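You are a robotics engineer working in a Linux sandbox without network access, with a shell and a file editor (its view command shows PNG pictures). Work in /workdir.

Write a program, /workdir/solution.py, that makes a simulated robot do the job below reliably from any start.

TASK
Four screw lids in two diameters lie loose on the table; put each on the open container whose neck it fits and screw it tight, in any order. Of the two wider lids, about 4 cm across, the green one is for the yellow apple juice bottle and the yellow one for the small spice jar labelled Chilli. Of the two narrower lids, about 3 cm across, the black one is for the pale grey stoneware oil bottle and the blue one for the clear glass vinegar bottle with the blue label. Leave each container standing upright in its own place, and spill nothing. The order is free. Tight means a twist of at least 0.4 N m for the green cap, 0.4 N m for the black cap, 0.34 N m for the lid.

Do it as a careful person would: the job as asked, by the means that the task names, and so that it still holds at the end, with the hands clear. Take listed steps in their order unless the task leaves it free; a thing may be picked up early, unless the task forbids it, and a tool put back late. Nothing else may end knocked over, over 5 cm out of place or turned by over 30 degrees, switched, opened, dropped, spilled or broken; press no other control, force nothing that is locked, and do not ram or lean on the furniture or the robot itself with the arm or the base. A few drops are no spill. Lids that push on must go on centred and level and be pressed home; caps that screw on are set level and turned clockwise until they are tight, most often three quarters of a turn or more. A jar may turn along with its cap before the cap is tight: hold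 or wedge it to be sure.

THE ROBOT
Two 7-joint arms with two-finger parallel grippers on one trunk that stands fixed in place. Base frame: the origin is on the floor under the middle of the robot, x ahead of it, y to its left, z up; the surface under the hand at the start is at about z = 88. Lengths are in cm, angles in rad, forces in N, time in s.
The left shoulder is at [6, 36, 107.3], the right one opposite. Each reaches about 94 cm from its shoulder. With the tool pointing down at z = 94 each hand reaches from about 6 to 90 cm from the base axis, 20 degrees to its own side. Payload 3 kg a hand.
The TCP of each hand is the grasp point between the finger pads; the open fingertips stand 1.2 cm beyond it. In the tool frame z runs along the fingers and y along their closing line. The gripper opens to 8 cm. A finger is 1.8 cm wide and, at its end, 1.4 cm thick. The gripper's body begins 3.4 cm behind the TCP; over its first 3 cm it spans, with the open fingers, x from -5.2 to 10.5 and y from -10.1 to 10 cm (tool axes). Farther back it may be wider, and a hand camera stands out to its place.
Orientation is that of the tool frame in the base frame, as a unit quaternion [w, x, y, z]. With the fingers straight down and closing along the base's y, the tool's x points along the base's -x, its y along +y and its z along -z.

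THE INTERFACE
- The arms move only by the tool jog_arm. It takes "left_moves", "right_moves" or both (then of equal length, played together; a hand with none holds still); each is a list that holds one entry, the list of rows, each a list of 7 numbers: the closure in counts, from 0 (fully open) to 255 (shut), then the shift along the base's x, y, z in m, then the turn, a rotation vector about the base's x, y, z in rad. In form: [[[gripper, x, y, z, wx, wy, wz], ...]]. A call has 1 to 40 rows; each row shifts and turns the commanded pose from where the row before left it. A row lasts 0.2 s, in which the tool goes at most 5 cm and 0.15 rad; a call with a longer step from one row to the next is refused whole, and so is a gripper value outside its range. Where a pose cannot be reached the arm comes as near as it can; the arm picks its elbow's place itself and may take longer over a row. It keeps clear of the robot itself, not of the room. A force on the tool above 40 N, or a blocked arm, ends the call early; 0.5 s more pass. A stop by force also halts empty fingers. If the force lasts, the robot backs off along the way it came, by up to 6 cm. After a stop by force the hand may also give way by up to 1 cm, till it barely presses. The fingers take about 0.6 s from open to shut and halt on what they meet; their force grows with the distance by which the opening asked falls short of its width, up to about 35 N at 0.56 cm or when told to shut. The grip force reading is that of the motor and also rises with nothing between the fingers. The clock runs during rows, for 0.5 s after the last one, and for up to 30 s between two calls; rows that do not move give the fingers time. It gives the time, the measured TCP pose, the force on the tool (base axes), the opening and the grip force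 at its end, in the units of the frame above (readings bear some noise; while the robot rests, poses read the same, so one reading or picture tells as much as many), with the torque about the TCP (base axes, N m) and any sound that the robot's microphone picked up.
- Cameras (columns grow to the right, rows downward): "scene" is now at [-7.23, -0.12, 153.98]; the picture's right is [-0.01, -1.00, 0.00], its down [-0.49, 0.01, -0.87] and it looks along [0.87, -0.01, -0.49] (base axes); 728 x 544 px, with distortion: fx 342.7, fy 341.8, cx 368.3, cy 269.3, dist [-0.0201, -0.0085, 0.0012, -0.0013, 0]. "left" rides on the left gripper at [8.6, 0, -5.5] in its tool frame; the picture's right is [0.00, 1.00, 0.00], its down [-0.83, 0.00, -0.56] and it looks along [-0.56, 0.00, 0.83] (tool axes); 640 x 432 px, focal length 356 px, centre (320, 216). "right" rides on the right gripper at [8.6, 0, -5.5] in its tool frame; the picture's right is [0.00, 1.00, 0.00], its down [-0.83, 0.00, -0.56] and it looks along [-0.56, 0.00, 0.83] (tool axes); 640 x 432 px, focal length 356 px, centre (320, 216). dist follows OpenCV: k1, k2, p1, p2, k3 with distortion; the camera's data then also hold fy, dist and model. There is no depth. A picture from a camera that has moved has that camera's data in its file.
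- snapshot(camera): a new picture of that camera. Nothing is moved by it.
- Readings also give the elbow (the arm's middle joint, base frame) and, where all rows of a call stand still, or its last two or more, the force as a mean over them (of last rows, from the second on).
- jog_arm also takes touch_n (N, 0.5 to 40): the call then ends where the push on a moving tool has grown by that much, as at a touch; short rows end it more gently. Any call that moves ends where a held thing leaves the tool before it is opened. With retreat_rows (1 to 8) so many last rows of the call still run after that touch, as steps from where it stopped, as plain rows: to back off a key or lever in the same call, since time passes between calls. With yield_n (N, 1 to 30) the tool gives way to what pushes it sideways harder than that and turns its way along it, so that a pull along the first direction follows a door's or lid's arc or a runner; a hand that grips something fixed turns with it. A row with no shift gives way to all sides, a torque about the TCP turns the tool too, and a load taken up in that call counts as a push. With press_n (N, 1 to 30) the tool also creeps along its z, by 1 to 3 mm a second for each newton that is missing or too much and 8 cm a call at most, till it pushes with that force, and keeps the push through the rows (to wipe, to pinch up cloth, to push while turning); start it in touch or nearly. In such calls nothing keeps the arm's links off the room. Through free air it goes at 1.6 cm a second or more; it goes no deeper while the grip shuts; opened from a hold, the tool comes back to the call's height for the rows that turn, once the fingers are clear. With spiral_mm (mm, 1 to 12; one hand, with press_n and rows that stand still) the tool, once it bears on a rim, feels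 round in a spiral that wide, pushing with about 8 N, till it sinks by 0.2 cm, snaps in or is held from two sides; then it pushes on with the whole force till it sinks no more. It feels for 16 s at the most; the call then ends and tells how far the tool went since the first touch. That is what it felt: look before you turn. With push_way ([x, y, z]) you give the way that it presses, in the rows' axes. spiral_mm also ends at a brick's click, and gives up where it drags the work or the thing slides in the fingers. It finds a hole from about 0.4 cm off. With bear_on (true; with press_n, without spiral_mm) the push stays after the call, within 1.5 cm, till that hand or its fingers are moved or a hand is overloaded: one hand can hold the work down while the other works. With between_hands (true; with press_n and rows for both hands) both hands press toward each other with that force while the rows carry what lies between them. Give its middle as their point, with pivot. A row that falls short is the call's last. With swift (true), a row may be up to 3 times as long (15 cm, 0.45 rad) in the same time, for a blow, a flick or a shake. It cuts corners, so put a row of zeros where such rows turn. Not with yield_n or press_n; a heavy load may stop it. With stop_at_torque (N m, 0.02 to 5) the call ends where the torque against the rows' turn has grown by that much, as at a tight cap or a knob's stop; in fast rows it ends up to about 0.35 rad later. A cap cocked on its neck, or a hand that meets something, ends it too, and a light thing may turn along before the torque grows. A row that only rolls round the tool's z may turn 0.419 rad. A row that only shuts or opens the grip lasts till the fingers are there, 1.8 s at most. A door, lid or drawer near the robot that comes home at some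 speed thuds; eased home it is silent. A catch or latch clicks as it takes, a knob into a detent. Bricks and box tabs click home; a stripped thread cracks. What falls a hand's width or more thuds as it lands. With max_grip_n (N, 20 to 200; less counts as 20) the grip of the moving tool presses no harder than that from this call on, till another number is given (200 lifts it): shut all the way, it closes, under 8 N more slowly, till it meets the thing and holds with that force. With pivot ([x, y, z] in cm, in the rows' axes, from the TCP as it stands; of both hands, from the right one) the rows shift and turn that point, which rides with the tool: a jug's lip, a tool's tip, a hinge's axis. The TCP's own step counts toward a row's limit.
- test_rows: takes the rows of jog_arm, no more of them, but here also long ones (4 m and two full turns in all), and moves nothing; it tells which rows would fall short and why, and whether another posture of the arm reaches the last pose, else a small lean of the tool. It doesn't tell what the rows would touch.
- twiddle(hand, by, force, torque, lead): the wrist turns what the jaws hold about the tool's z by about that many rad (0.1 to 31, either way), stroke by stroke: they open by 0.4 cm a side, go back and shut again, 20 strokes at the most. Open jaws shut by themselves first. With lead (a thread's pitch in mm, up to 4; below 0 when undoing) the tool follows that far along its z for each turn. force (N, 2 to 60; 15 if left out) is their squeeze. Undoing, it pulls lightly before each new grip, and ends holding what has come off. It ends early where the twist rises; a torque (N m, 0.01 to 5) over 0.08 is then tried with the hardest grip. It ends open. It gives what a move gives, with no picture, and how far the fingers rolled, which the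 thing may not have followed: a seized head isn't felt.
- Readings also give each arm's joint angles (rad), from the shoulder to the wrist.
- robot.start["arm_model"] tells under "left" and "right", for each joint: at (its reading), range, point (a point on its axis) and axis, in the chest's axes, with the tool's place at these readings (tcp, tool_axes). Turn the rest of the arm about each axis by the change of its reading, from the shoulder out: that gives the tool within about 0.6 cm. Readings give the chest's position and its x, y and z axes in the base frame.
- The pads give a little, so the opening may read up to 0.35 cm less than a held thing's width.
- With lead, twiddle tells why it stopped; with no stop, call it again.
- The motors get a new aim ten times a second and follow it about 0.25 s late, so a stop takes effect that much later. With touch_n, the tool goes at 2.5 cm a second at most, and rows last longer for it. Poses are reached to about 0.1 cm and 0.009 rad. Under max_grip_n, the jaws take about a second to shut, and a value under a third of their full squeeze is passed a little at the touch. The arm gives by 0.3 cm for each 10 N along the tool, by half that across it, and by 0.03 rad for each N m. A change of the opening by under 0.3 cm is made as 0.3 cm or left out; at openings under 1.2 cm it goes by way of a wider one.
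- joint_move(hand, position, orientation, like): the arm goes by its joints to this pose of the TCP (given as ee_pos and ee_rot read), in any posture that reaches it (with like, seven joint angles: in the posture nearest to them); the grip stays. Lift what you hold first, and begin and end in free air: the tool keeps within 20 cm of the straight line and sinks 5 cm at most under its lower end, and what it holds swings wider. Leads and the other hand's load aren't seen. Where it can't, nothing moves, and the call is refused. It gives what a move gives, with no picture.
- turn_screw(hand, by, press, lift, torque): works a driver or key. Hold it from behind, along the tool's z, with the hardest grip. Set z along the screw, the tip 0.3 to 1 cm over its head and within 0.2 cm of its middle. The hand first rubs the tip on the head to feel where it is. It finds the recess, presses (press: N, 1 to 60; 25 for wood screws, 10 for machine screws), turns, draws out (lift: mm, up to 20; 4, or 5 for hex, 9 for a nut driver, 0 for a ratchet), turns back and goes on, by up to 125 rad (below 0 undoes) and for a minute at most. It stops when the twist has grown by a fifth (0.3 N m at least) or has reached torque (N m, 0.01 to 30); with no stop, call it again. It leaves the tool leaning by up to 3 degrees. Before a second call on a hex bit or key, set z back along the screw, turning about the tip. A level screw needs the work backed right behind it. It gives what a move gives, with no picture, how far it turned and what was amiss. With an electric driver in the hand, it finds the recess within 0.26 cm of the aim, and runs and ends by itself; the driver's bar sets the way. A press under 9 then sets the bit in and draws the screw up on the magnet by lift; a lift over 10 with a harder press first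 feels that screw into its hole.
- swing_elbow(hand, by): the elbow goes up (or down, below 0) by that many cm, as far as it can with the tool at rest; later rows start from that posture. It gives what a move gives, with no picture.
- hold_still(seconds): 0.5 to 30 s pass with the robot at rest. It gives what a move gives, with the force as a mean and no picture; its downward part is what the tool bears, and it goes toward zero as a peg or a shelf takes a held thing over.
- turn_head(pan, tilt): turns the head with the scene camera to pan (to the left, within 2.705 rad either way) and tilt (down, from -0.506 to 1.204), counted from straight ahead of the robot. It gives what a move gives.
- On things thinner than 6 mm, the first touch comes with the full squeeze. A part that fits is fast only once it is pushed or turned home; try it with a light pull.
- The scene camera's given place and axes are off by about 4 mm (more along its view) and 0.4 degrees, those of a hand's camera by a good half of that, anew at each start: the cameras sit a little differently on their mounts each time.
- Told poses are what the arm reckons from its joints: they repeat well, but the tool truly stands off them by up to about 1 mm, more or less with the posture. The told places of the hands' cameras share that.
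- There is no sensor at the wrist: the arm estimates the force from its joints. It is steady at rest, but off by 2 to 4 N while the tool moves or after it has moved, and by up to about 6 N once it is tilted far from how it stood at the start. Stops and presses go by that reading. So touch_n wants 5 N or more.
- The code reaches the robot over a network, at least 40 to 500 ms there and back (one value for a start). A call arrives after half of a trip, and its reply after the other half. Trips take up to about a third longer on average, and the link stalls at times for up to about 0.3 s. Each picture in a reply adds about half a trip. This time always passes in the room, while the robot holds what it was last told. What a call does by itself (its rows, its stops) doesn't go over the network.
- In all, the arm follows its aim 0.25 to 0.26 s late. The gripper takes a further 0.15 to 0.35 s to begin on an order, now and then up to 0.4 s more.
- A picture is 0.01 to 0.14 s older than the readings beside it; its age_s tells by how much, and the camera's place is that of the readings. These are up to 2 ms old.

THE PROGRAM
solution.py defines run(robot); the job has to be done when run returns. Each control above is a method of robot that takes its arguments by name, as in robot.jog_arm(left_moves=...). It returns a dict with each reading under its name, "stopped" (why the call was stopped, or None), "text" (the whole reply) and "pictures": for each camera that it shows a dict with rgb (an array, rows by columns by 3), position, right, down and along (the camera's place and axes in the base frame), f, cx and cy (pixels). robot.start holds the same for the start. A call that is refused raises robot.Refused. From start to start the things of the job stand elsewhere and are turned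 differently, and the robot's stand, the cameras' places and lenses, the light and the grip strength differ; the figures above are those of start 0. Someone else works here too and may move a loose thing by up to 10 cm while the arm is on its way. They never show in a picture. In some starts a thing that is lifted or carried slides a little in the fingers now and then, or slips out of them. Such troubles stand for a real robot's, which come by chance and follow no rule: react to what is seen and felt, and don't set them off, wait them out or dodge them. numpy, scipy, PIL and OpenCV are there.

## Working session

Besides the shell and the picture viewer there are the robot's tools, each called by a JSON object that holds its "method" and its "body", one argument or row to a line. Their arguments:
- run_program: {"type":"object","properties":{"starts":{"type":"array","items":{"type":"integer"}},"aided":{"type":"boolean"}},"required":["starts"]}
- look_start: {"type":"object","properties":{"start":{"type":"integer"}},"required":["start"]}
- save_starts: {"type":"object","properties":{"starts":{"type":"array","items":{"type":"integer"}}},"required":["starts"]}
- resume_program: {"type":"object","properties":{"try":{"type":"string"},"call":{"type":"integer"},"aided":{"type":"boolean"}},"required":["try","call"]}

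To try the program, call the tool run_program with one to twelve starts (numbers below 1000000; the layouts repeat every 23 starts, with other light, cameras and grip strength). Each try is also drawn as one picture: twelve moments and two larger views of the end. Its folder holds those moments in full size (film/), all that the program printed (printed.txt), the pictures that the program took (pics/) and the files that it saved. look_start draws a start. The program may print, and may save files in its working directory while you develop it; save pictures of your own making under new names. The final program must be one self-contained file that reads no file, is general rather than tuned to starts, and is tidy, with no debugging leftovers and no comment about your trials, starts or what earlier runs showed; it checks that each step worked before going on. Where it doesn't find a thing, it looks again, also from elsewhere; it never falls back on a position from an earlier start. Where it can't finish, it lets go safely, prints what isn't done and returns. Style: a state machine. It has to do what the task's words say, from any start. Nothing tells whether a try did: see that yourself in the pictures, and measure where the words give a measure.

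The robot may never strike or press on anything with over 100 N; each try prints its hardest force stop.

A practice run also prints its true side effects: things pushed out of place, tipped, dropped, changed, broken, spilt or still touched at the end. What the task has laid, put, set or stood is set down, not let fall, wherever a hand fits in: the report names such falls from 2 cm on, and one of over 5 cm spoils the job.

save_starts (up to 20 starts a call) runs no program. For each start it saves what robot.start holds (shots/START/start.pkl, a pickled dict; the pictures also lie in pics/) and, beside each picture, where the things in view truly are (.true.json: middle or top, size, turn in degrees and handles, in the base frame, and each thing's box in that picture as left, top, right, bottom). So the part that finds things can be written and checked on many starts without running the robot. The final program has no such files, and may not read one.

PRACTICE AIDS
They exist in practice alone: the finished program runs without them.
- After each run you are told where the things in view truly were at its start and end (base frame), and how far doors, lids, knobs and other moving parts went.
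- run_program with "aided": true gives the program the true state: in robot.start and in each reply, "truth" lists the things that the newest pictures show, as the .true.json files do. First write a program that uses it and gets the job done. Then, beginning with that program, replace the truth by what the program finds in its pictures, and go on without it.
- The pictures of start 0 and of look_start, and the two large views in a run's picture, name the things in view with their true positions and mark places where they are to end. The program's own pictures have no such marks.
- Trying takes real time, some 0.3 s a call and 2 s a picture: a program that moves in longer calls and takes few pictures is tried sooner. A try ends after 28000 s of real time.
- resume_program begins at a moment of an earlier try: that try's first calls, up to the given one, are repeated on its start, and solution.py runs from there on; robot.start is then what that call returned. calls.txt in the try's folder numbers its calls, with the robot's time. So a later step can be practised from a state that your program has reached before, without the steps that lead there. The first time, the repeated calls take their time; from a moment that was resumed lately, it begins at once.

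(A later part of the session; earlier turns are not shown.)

```bash
cd /workdir; sed -n 1085,1510p solution.py
```

```text
        return self.view(hand, [hand])


# ---------------------------------------------------------------- the job

FOUND = 0.45                # the least match that counts as seeing a thing in a survey
SURE = 0.55                 # a poorer match calls for views from elsewhere
CROWNED = 0.36              # the least match that counts as seeing a missing lid on its neck
SPOTTED = 0.14              # the least score that counts as seeing a thing in a close view
IN_PLACE = 1.5              # a hand follows a thing this far off its plan, and farther after failures
LOOK_HEIGHT = 6.5           # a hand takes its last look from this far above its grip
SUNK = 0.55                 # a lid that has found the neck lies at least this far below the rim
LEAD = 0.055                # a lid sinks this far per rad
TIGHT = (4, 0.18), (7, 0)   # a lid is tight once so many last steps pass its twist by this mean (N m)
LEAST_TURN = 3.0            # a lid that stops sooner sits cocked
MOST_TURN = 8.0             # a lid that does not stop by then has missed the thread
MOST_FAILURES = 7           # for each container
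MOST_SETBACKS = 35
MOST_CARRIES = 24


class State(Enum):
    SURVEY = auto()
    CHOOSE = auto()
    CARRY = auto()
    PUT_DOWN = auto()
    FETCH = auto()
    FLIP = auto()
    HOLD = auto()
    SEAT = auto()
    RESUME = auto()
    SCREW = auto()
    TIGHTEN = auto()
    UNSCREW = auto()
    RELEASE = auto()
    GIVE_UP = auto()
    DONE = auto()


class Job:
    """The state machine: each state is a method of the same name that returns the next state."""

    def __init__(self, robot):
        self.arms = Arms(robot)
        self.layout = Layout()
        self.container = None                   # the one that is being worked on
        self.step = None                        # the Route or Teamwork that is being carried out
        self.routes = dict.fromkeys(HANDS)      # the route that each hand is on
        self.held = dict.fromkeys(HANDS)        # the route on which each hand took what it holds
        self.seated = None                      # the pose for gripping the lid on the neck
        self.carries = 0

    def run(self):
        """Go from state to state; the routes on which a setback came are not planned again."""
        state, setbacks = State.SURVEY, 0
        self.arms.call("turn_head", pan=0, tilt=0.8)
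        while state is not State.DONE:
            try:
                state = getattr(self, state.name.lower())()
            except Setback as setback:
                print(f"{state.name}: {setback}")
                setbacks += 1
                if self.container:
                    self.container.failures += 1
                self.layout.shunned += [route for route in self.routes.values() if route]
                state = State.RELEASE if setbacks < MOST_SETBACKS else State.GIVE_UP
        self.report()

    def report(self):
        """Print what is not done."""
        for container in self.layout.containers:
            if not container.tight:
                print(f"Not done: the {container.lid.name} is not tight on the {container.name}.")
            if container.away:
                print(f"Not done: the {container.name} is not back in its place.")

    # -- looking

    def find_things(self, views):
        """Place every thing that is not in a hand or on a neck, and the clutter; returns the poorest match.

        The first view is the scene camera's, whose place is corrected by where it shows the things.
        """
        layout = self.layout
        layout.front = table_front(views)
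        places = GRID[(GRID_X > layout.front) & (GRID_X < 85)][:, abs(GRID_Y) < 65].reshape(-1, 2)
        loose = [each.lid for each in layout.containers if not (each.capped or self.lid_in_hand(each.lid))]
        poorest, scene_errors = 1.0, [np.zeros(2)]
        for thing in layout.containers + loose:
            xy, score = search(views, thing.look, places, thing.xy)
            poorest = min(poorest, score)
            if score > FOUND:
                thing.seen_at(spot(views, thing.look, xy, 2.4)[0])
                scene_errors.append(thing.xy - spot(views[:1], thing.look, thing.xy, 2.4)[0])
                for view in views:
                    view.hide(thing)
            elif thing in loose:
                thing.xy = None
        for view in views:
            if view.weight == SCENE_WEIGHT:
                view.position[:2] += np.median(scene_errors, 0)
        layout.clutter_gap = clutter_gap(views, layout)
        return poorest

    def locate(self, hand, thing, drum):
        """A close look at a thing that should stand where the plan has it."""
        view = self.arms.close_view(hand)
        xy, score = spot([view], drum, thing.xy, 4)
        leniency = 1 + 0.25 * self.container.failures
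        if score < SPOTTED / leniency ** 2 or np.linalg.norm(xy - thing.xy) > IN_PLACE * leniency:
            raise Setback(f"the {thing.name} is no longer where it was")
        thing.xy = xy
        if isinstance(thing, Lid):
            thing.upside_down = shows_inside(view, thing)
        return xy

    def aim(self, route):
        """The pose that sets the lid, as it lies in the fingers, level on the rim of its container."""
        container, tool, view = route.target, self.arms.tool(route.hand), self.arms.close_view(route.hand)
        level = rot("z", np.arctan2(tool[1, 0], tool[0, 0]))
        drop = grip_height(container.lid, route.lean) - TABLE
        upright = pose(tool[:3, 3] - (0, 0, drop), level)
        lid = find_held_lid(view, container.lid, upright)
        slide, tilt = (np.linalg.norm(part) for part in difference(upright, lid))
        if slide > 0.7 or tilt > 0.15:
            raise Setback(f"the {container.lid.name} has slid in the fingers")
        rim = pose([*find_neck(view, container), TABLE + container.height], level)
        return rim @ np.linalg.inv(lid) @ tool, rim[:3, 3] + (0, 0, drop)

    # -- getting in and out

    def swing(self, hand, goal):
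        """Take an arm through free air to a posture; the robot may refuse one way and take another."""
        planner, other_arm = Planner(self.layout, 0.0), self.arms.balls(OTHER[hand])
        for attempt in range(12):
            start = self.arms.joints(hand)
            waypoints = planner.waypoints(hand, start, goal, other_arm)
            middle = next(islice(waypoints, attempt, None), (start + goal) / 2)
            if self.arms.swing(hand, middle) and self.arms.swing(hand, goal):
                return
        raise Setback(f"the {hand} arm finds no way to its next posture")

    def enter(self, route):
        """Swing to the start of a route; one that cannot be got to is not planned again."""
        try:
            self.swing(route.hand, route.entry)
        except Setback:
            self.layout.shunned.append(route)
            raise
        self.routes[route.hand] = route

    def leave(self, hand):
        """Back away from whatever the hand is at, rise and park."""
        arms, route, tool = self.arms, self.routes[hand], self.arms.tool(hand)
        if route:
            top = route.poses[0]
            if route.from_the_side:
                back = tool[:3, 2] * ((top[:3, 3] - tool[:3, 3]) @ tool[:3, 2])
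                arms.move(hand, shifted(tool, back), tolerance=0.4)
                arms.move(hand, raised(top, tool[2, 3]), tolerance=0.4)
                tool = top
            arms.move(hand, pose([*tool[:2, 3], top[2, 3]], top[:3, :3]), step=1.5, tolerance=2.0)
            self.routes[hand] = None
        self.swing(hand, PARKED)

    # -- gripping

    def come_down(self, route, drum):
        """Bring the open fingers round a thing from above; returns the pose of the grip."""
        hand, tool = route.hand, route.poses[1]
        self.arms.grip(hand, route.opening)
        self.enter(route)
        self.arms.move(hand, shifted(tool, (0, 0, LOOK_HEIGHT)), tolerance=0.4)
        tool = pose([*self.locate(hand, route.target, drum), tool[2, 3]], tool[:3, :3])
        self.arms.move(hand, shifted(tool, (0, 0, 2.5)))
        self.arms.move(hand, tool, step=0.6)
        return tool

    def shut(self, route):
        self.held[route.hand] = route
        self.arms.grip(route.hand, 0)
        self.check_grip(route.hand)

    def gripping(self, hand):
        route, firm = self.held[hand], self.arms.read(hand, "grasp_force") > 10
        return route is not None and firm and abs(self.arms.width(hand) + 0.12 - route.width) < 0.45

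    def lid_in_hand(self, lid):
        return any(route and route.target is lid for route in self.held.values())

    def has_loose_lid(self, hand):
        return self.held[hand].target.xy is None and self.arms.width(hand) > 1.0

    def check_grip(self, hand):
        if not self.gripping(hand):
            raise Setback(f"the {hand} hand does not have the {self.held[hand].target.name} in its grip")

    def let_go(self, hand):
        self.arms.grip(hand, self.held[hand].opening)
        self.held[hand] = None

    # -- turning

    def twist(self):
        """The torque between the two hands about the lid's axis."""
        screwing, holding = (self.arms.twist(route.hand, self.seated[:2, 3])
                             for route in (self.step.screw, self.step.hold))
        return (screwing - holding) / 2

    def regrip(self, ahead=0.0):
        """Take the lid anew, so far into a stroke; returns the twist that is read with no load."""
        route = self.step.screw
        self.let_go(route.hand)
        slack = self.twist()
        position = self.seated[:3, 3] - (0, 0, np.clip(LEAD * self.container.turned, 0, 0.25))
        self.arms.move(route.hand, pose(position, rot("z", -ahead) @ self.seated[:3, :3]))
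        slack = (slack + self.twist()) / 2
        self.shut(route)
        return slack

    def turn(self, angle, lead=LEAD, **options):
        """Turn the lid clockwise; returns why that stopped early, if it did."""
        hand = self.step.screw.hand
        before = self.arms.tool(hand)
        stopped = self.arms.jog(hand, (0, 0, -lead * angle), (0, 0, -angle), int(abs(angle) / 0.07) + 1,
                                pivot=[*(self.seated - before)[:2, 3].tolist(), 0], **options)
        self.container.turned -= difference(before, self.arms.tool(hand))[1][2]
        for each in HANDS:
            self.check_grip(each)
        return stopped

    # -- the states

    def survey(self):
        """Find all things, if need be with more views from other postures; a missing lid may be on its neck."""
        for hand in HANDS:
            self.leave(hand)
        views = [self.arms.view(camera) for camera in ("scene", *HANDS)]
        for lookout in LOOKOUTS:
            if self.find_things(deepcopy(views)) > SURE:
                return State.CHOOSE
            for hand in HANDS:
                self.swing(hand, lookout)
                views += [self.arms.view(hand), self.arms.view("scene")]
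                self.swing(hand, PARKED)
        self.find_things(deepcopy(views))
        for each in self.layout.containers:
            if each.xy is not None and each.lid.xy is None and not self.lid_in_hand(each.lid):
                each.capped |= match(views, each.crown, around(each.xy, 0.6, 0.2), 0.4).max() > CROWNED
        return State.CHOOSE

    def choose(self):
        """Free the hands first, then close what can be closed, and last put back what was moved."""
        layout = self.layout
        for route in filter(None, self.held.values()):
            self.step = first_plan(layout, lambda planner: planner.put_down(route))
            return State.PUT_DOWN if self.step else State.GIVE_UP
        hopeful = [each for each in layout.containers if each.xy is not None and each.failures < MOST_FAILURES]
        unfinished = [each for each in hopeful if not each.tight and (each.capped or each.lid.xy is not None)]
        self.container, self.step = next_step(layout, unfinished)
        if isinstance(self.step, Teamwork):
            return State.HOLD if self.container.capped else State.FETCH
        if self.step and self.carries < MOST_CARRIES:
            return State.CARRY
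        for self.container in (each for each in layout.containers if each.away):
            self.step = first_plan(layout, lambda planner: planner.carry(self.container, self.container.home))
            if self.step and self.carries < MOST_CARRIES + 12:
                return State.CARRY
        return State.DONE

    def carry(self):
        """Move a thing to another spot, just off the table."""
        route = self.step
        hand, thing = route.hand, route.target
        self.carries += 1
        capped = isinstance(thing, Container) and thing.capped
        lifted = shifted(self.come_down(route, thing.crown if capped else thing.drum), (0, 0, CARRY_LIFT))
        thing.handled = True
        self.shut(route)
        self.arms.move(hand, lifted, step=0.4)
        for waypoint in route.poses[2:-1]:
            self.check_grip(hand)
            self.arms.move(hand, raised(waypoint, lifted[2, 3]), step=0.5, tolerance=0.3, touch_n=TOUCH)
        self.check_grip(hand)
        return State.RELEASE

    def put_down(self):
        """Lay a lid that is still in a hand on a free spot."""
        route = self.step
        self.enter(route)
        self.arms.move(route.hand, shifted(route.poses[1], (0, 0, 2.5)), tolerance=0.4)
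        self.arms.lower(route.hand, route.poses[1][2, 3])
        self.let_go(route.hand)
        route.target.xy = route.poses[1][:2, 3]
        return State.SURVEY

    def fetch(self):
        """Pick up the lid and wait with it."""
        route = self.step.fetch
        self.come_down(route, route.target.drum)
        route.target.xy = None
        self.shut(route)
        self.leave(route.hand)
        self.check_grip(route.hand)
        return State.FLIP if route.target.upside_down else State.HOLD

    def flip(self):
        """Turn a lid that lay upside down by passing it to the other hand."""
        routes = first_plan(self.layout, lambda planner: planner.handover(self.step.fetch))
        if not routes:
            raise Setback(f"there is no way to turn the {self.container.lid.name} over")
        give, take = routes
        self.container.failures += 1
        self.arms.grip(take.hand, take.opening)
        for route in routes:
            self.enter(route)
            self.check_grip(give.hand)
            self.arms.move(route.hand, shifted(route.poses[1], -2.5 * route.poses[1][:3, 2]))
            self.arms.move(route.hand, route.poses[1], step=0.6)
        try:
            self.shut(take)
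        except Setback:
            self.let_go(take.hand)
            raise
        self.let_go(give.hand)
        return State.RELEASE

    def hold(self):
        """Take the container from the side with the other hand."""
        route, container = self.step.hold, self.container
        hand, planned = route.hand, container.xy
        self.arms.grip(hand, route.opening)
        self.enter(route)
        self.arms.move(hand, route.poses[1], tolerance=0.4)
        shift = (*(self.locate(hand, container, container.drum) - planned), 0)
        self.arms.move(hand, shifted(route.poses[1], shift))
        self.arms.move(hand, shifted(route.poses[2], shift), step=0.6)
        container.handled = True
        self.shut(route)
        return State.RESUME if container.capped else State.SEAT

    def seat(self):
        """Set the lid on the neck and press it lightly, feeling round for the neck if it does not sink."""
        route, container, arms = self.step.screw, self.container, self.arms
        hand = route.hand
        self.check_grip(hand)
        self.enter(route)
        arms.move(hand, pose([*container.xy, rim_height(container, route.lean) + 3.5], route.poses[1][:3, :3]))
        self.check_grip(hand)
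        on_rim, grip = self.aim(route)
        arms.move(hand, shifted(on_rim, (0, 0, 1.5)))
        arms.move(hand, shifted(on_rim, (0, 0, 0.4)), step=0.4)
        for feel in ({"rest": 9, "press_n": 6}, {"rest": 2, "press_n": 8, "spiral_mm": 6}):
            arms.jog(hand, push_way=[0, 0, -1], **feel)
            self.check_grip(hand)
            moved = difference(on_rim, arms.tool(hand))[0]
            if -moved[2] > SUNK:
                self.seated = pose(grip + moved, route.poses[1][:3, :3])
                self.held[hand], container.capped, container.turned = route, True, 0.0
                return State.SCREW
        raise Setback(f"the {container.lid.name} did not sink onto the neck")

    def resume(self):
        """Take hold of a lid that already sits on its neck."""
        self.seated = shifted(self.come_down(self.step.screw, self.container.crown), (0, 0, 0.25))
        self.shut(self.step.screw)
        return State.SCREW

    def screw(self):
        """Run the lid down by one stroke."""
        if self.turn(STROKE, stop_at_torque=0.35) or self.container.turned > MOST_TURN:
            return State.TIGHTEN
        self.regrip()
        return State.SCREW

    def tighten(self):
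        """Turn on in small steps till the twist is reached or the fingers slip on the seated lid."""
        container = self.container
        slack, excess = self.regrip(), []
        for _ in range(12):
            self.turn(0.08, lead=0)
            excess.append(self.twist() - slack - container.lid.twist)
            if any(len(excess) >= steps and np.mean(excess[-steps:]) > margin for steps, margin in TIGHT):
                container.tight = container.turned > LEAST_TURN
                return State.RELEASE if container.tight else State.UNSCREW
        if container.turned > MOST_TURN:
            return State.UNSCREW
        self.regrip()
        return State.SCREW

    def unscrew(self):
        """Turn back a lid that sits cocked or has missed the thread, and lift it off."""
        route, container = self.step.screw, self.container
        container.turned = min(container.turned, 5.0)
        while container.turned > -0.5:
            self.regrip(ahead=STROKE)
            self.turn(-STROKE)
        if not self.arms.jog(route.hand, (0, 0, 2), rows=6, touch_n=TOUCH):
            self.held[route.hand], container.capped = replace(route, target=container.lid), False
        raise Setback(f"the {container.lid.name} did not run down the thread")

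    def release(self):
        """Withdraw the hands, the upper one first; only a loose lid stays in the fingers."""
        for hand in sorted(HANDS, key=lambda each: -self.arms.tool(each)[2, 3]):
            route, tool = self.held[hand], self.arms.tool(hand)
            if route is self.step and self.gripping(hand):
                self.arms.lower(hand, route.poses[1][2, 3])
                route.target.xy = tool[:2, 3]
            if route and not self.has_loose_lid(hand):
                if self.gripping(hand):
                    self.arms.slacken(hand)
                self.let_go(hand)
            self.leave(hand)
        return State.SURVEY

    def give_up(self):
        """Open the fingers from whatever stands on the table; a loose lid is not let fall."""
        for hand in HANDS:
            if self.held[hand] and not self.has_loose_lid(hand):
                with suppress(Setback):
                    self.let_go(hand)
        return State.DONE


def run(robot):
    Job(robot).run()
```

```bash
cd /workdir/runs/043_start267; python3 - <<'E'
import glob,json,os
calls=[l.split() for l in open('calls.txt')]
print([ (c[0],c[1]) for c in calls if c[-1]=='snapshot'])
print([os.path.basename(f) for f in sorted(glob.glob('pics/*.png'))])
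E
```

```text
[('6', '7.5'), ('7', '7.8'), ('8', '7.9'), ('13', '28.8'), ('24', '54.7'), ('31', '67.7'), ('71', '157.2'), ('72', '157.3'), ('73', '157.5'), ('78', '175.9'), ('87', '192.2'), ('88', '192.4'), ('89', '192.6'), ('94', '210.7'), ('106', '234.9'), ('107', '235.1'), ('108', '235.3'), ('113', '251.4'), ('124', '278.4'), ('131', '295.7'), ('171', '382.2'), ('172', '382.4'), ('173', '382.6'), ('178', '395.8'), ('190', '421.6'), ('191', '421.8'), ('192', '422.0'), ('197', '436.9'), ('208', '464.9'), ('215', '478.5'), ('255', '571.1'), ('256', '571.3'), ('257', '571.5'), ('262', '586.2'), ('273', '614.3'), ('281', '630.1'), ('324', '738.4'), ('325', '738.6'), ('326', '738.8'), ('331', '748.3'), ('343', '771.4'), ('344', '771.5'), ('345', '771.7'), ('350', '785.0'), ('362', '808.7'), ('363', '808.8'), ('364', '809.0')]
['000_left.png', '000_right.png', '000_scene.png', '007_scene.png', '008_left.png', '009_right.png', '016_right.png', '031_left.png', '040_right.png', '092_scene.png', '093_left.png', '094_right.png', '101_right.png', '111_scene.png', '112_left.png', '113_right.png', '119_right.png', '133_scene.png', '134_left.png', '135_right.png', '141_right.png', '153_left.png', '162_right.png', '206_scene.png', '207_left.png', '208_right.png', '213_left.png', '226_scene.png', '227_left.png', '228_right.png', '233_right.png', '245_left.png', '253_right.png', '296_scene.png', '297_left.png', '298_right.png', '303_left.png', '315_right.png', '323_left.png', '369_scene.png', '370_left.png', '371_right.png', '376_left.png', '388_scene.png', '389_left.png', '390_right.png', '395_right.png', '407_scene.png', '408_left.png', '409_right.png']
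```

View /workdir/runs/043_start267/film.png

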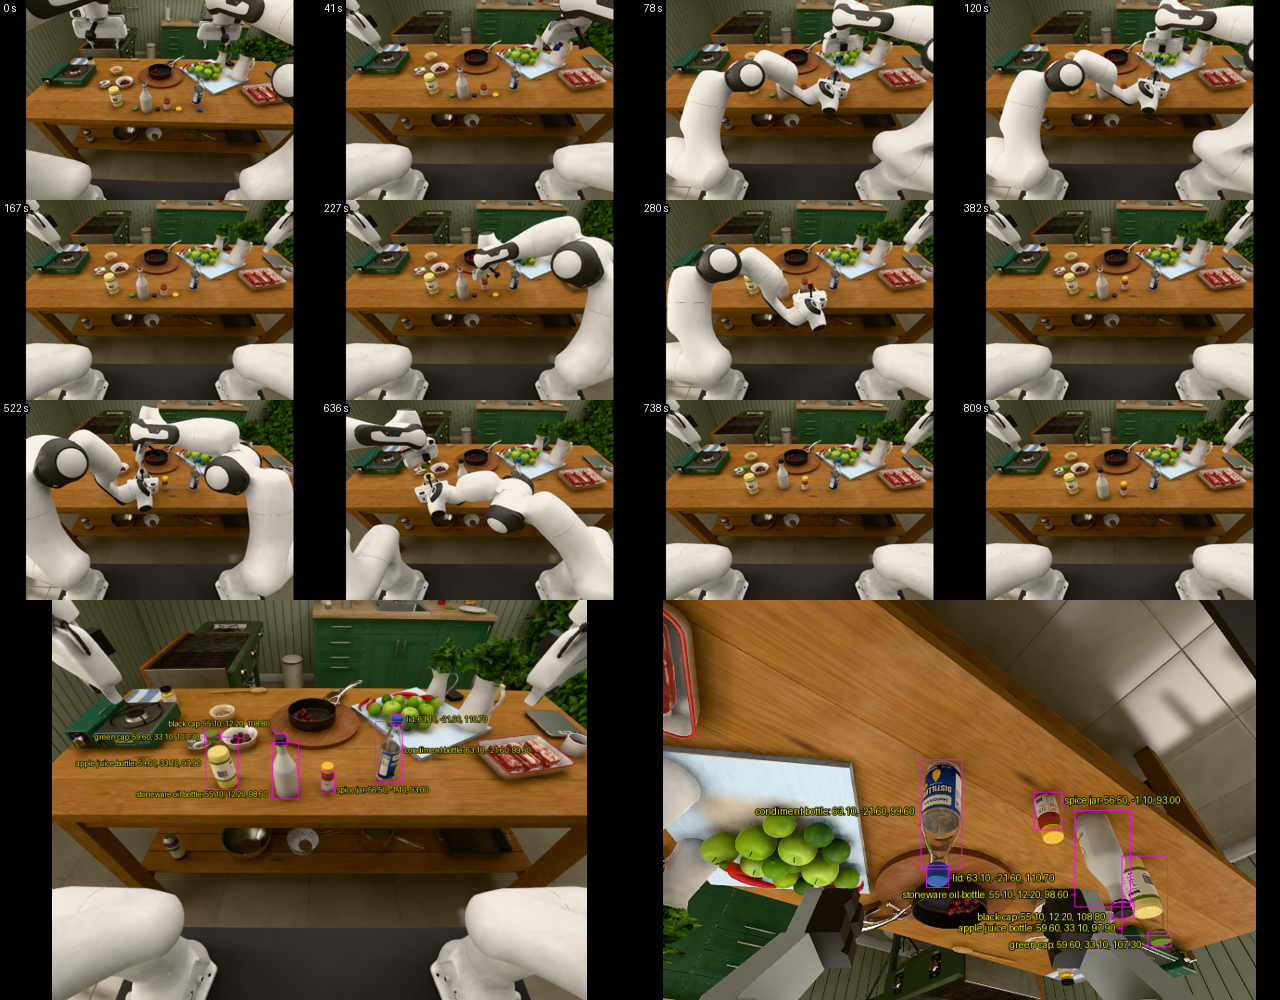

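```bash
cd /workdir/runs/043_start267; sed -n 73,106p calls.txt | tr '\n' ';'; python3 - <<'E'
import cv2,numpy as np
def sc(n):
    im=cv2.imread(f'pics/{n}_scene.png')[170:320,250:480]; im=cv2.resize(im,(640,432),interpolation=cv2.INTER_CUBIC); cv2.putText(im,n,(5,25),0,0.8,(255,255,255),2); return im
def h(n):
    im=cv2.imread(f'pics/{n}_right.png'); cv2.putText(im,n,(5,25),0,0.8,(255,255,255),2); return im
cv2.imwrite('/workdir/out/b.png',np.vstack([np.hstack([sc('092'),sc('111'),sc('133')]),np.hstack([h('101'),h('119'),h('113')])]))
E
```

```text
73 157.5 s snapshot;74 166.7 s jog_arm;75 169.1 s joint_move;76 170.7 s joint_move;77 175.8 s jog_arm;78 175.9 s snapshot;79 178.2 s jog_arm;80 180.0 s jog_arm;81 181.8 s jog_arm;82 183.2 s jog_arm;83 184.8 s jog_arm;84 188.7 s jog_arm;85 190.3 s joint_move;86 192.1 s joint_move;87 192.2 s snapshot;88 192.4 s snapshot;89 192.6 s snapshot;90 201.5 s jog_arm;91 203.8 s joint_move;92 205.4 s joint_move;93 210.6 s jog_arm;94 210.7 s snapshot;95 213.0 s jog_arm;96 214.8 s jog_arm;97 216.6 s jog_arm;98 218.0 s jog_arm;99 221.2 s jog_arm;100 222.7 s jog_arm;101 225.8 s jog_arm;102 227.4 s jog_arm;103 231.2 s jog_arm;104 232.9 s joint_move;105 234.8 s joint_move;106 234.9 s snapshot;
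```

View /workdir/out/b.png

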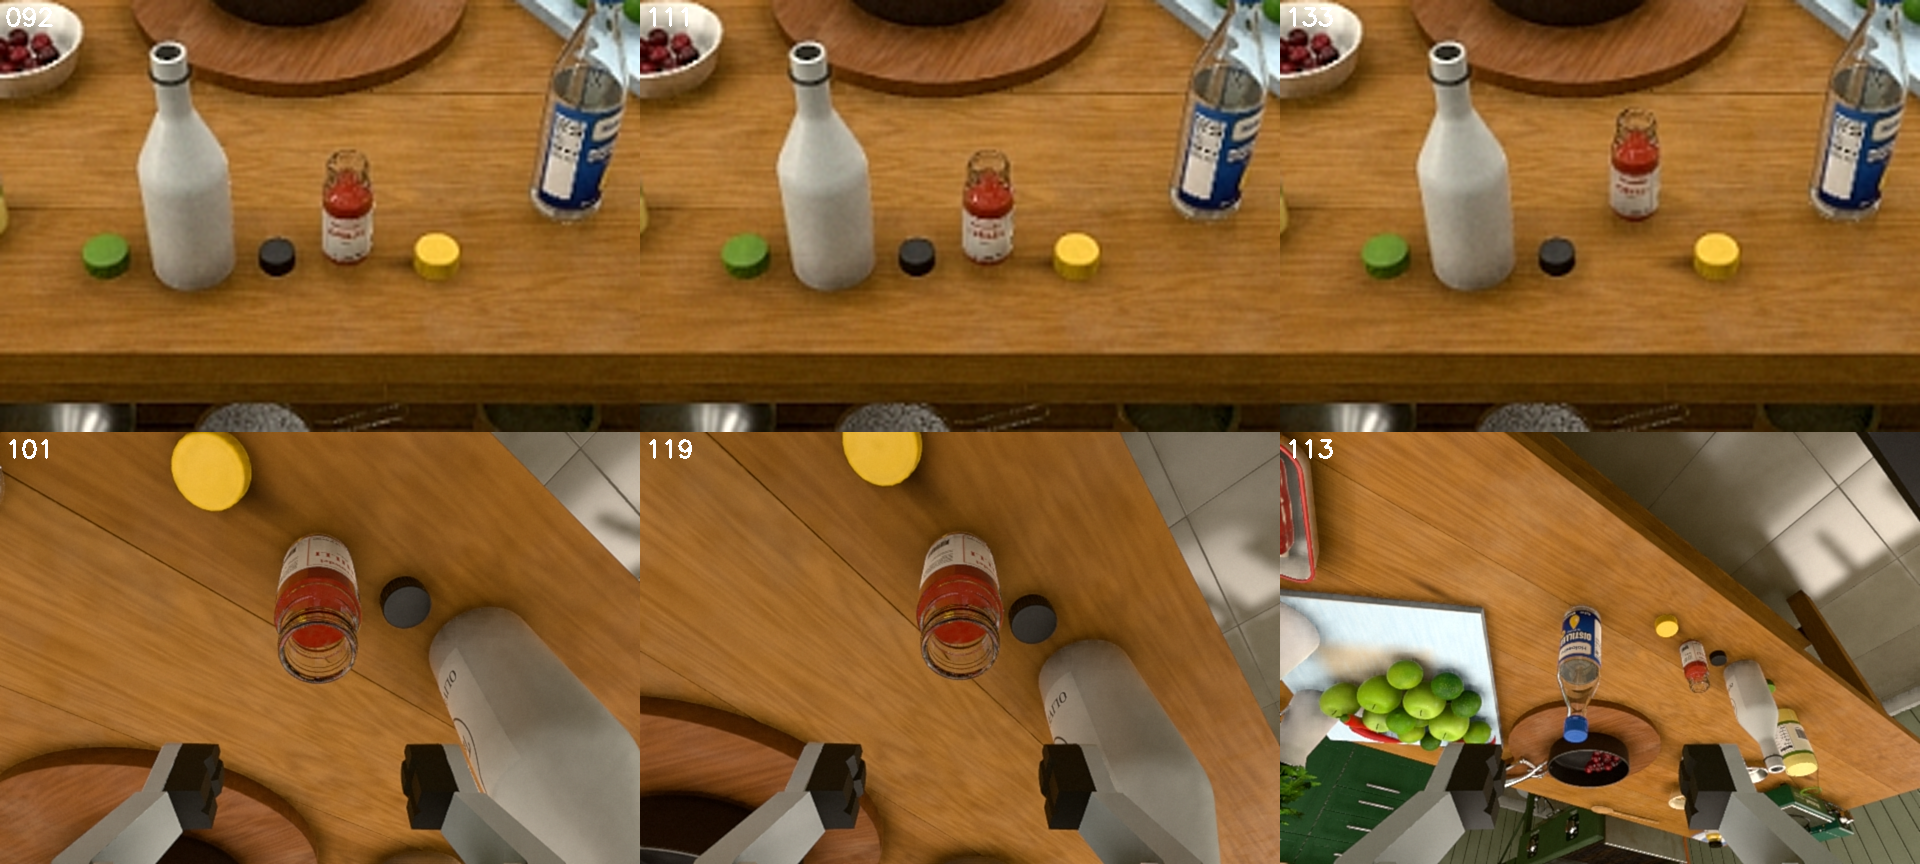

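```bash
cd /workdir; cmp solution.py runs/043_start271/solution.py && cmp solution.py runs/041_start248/solution.py && echo "solution.py is the version of the last 24 tries"
```

```text
solution.py is the version of the last 24 tries
```

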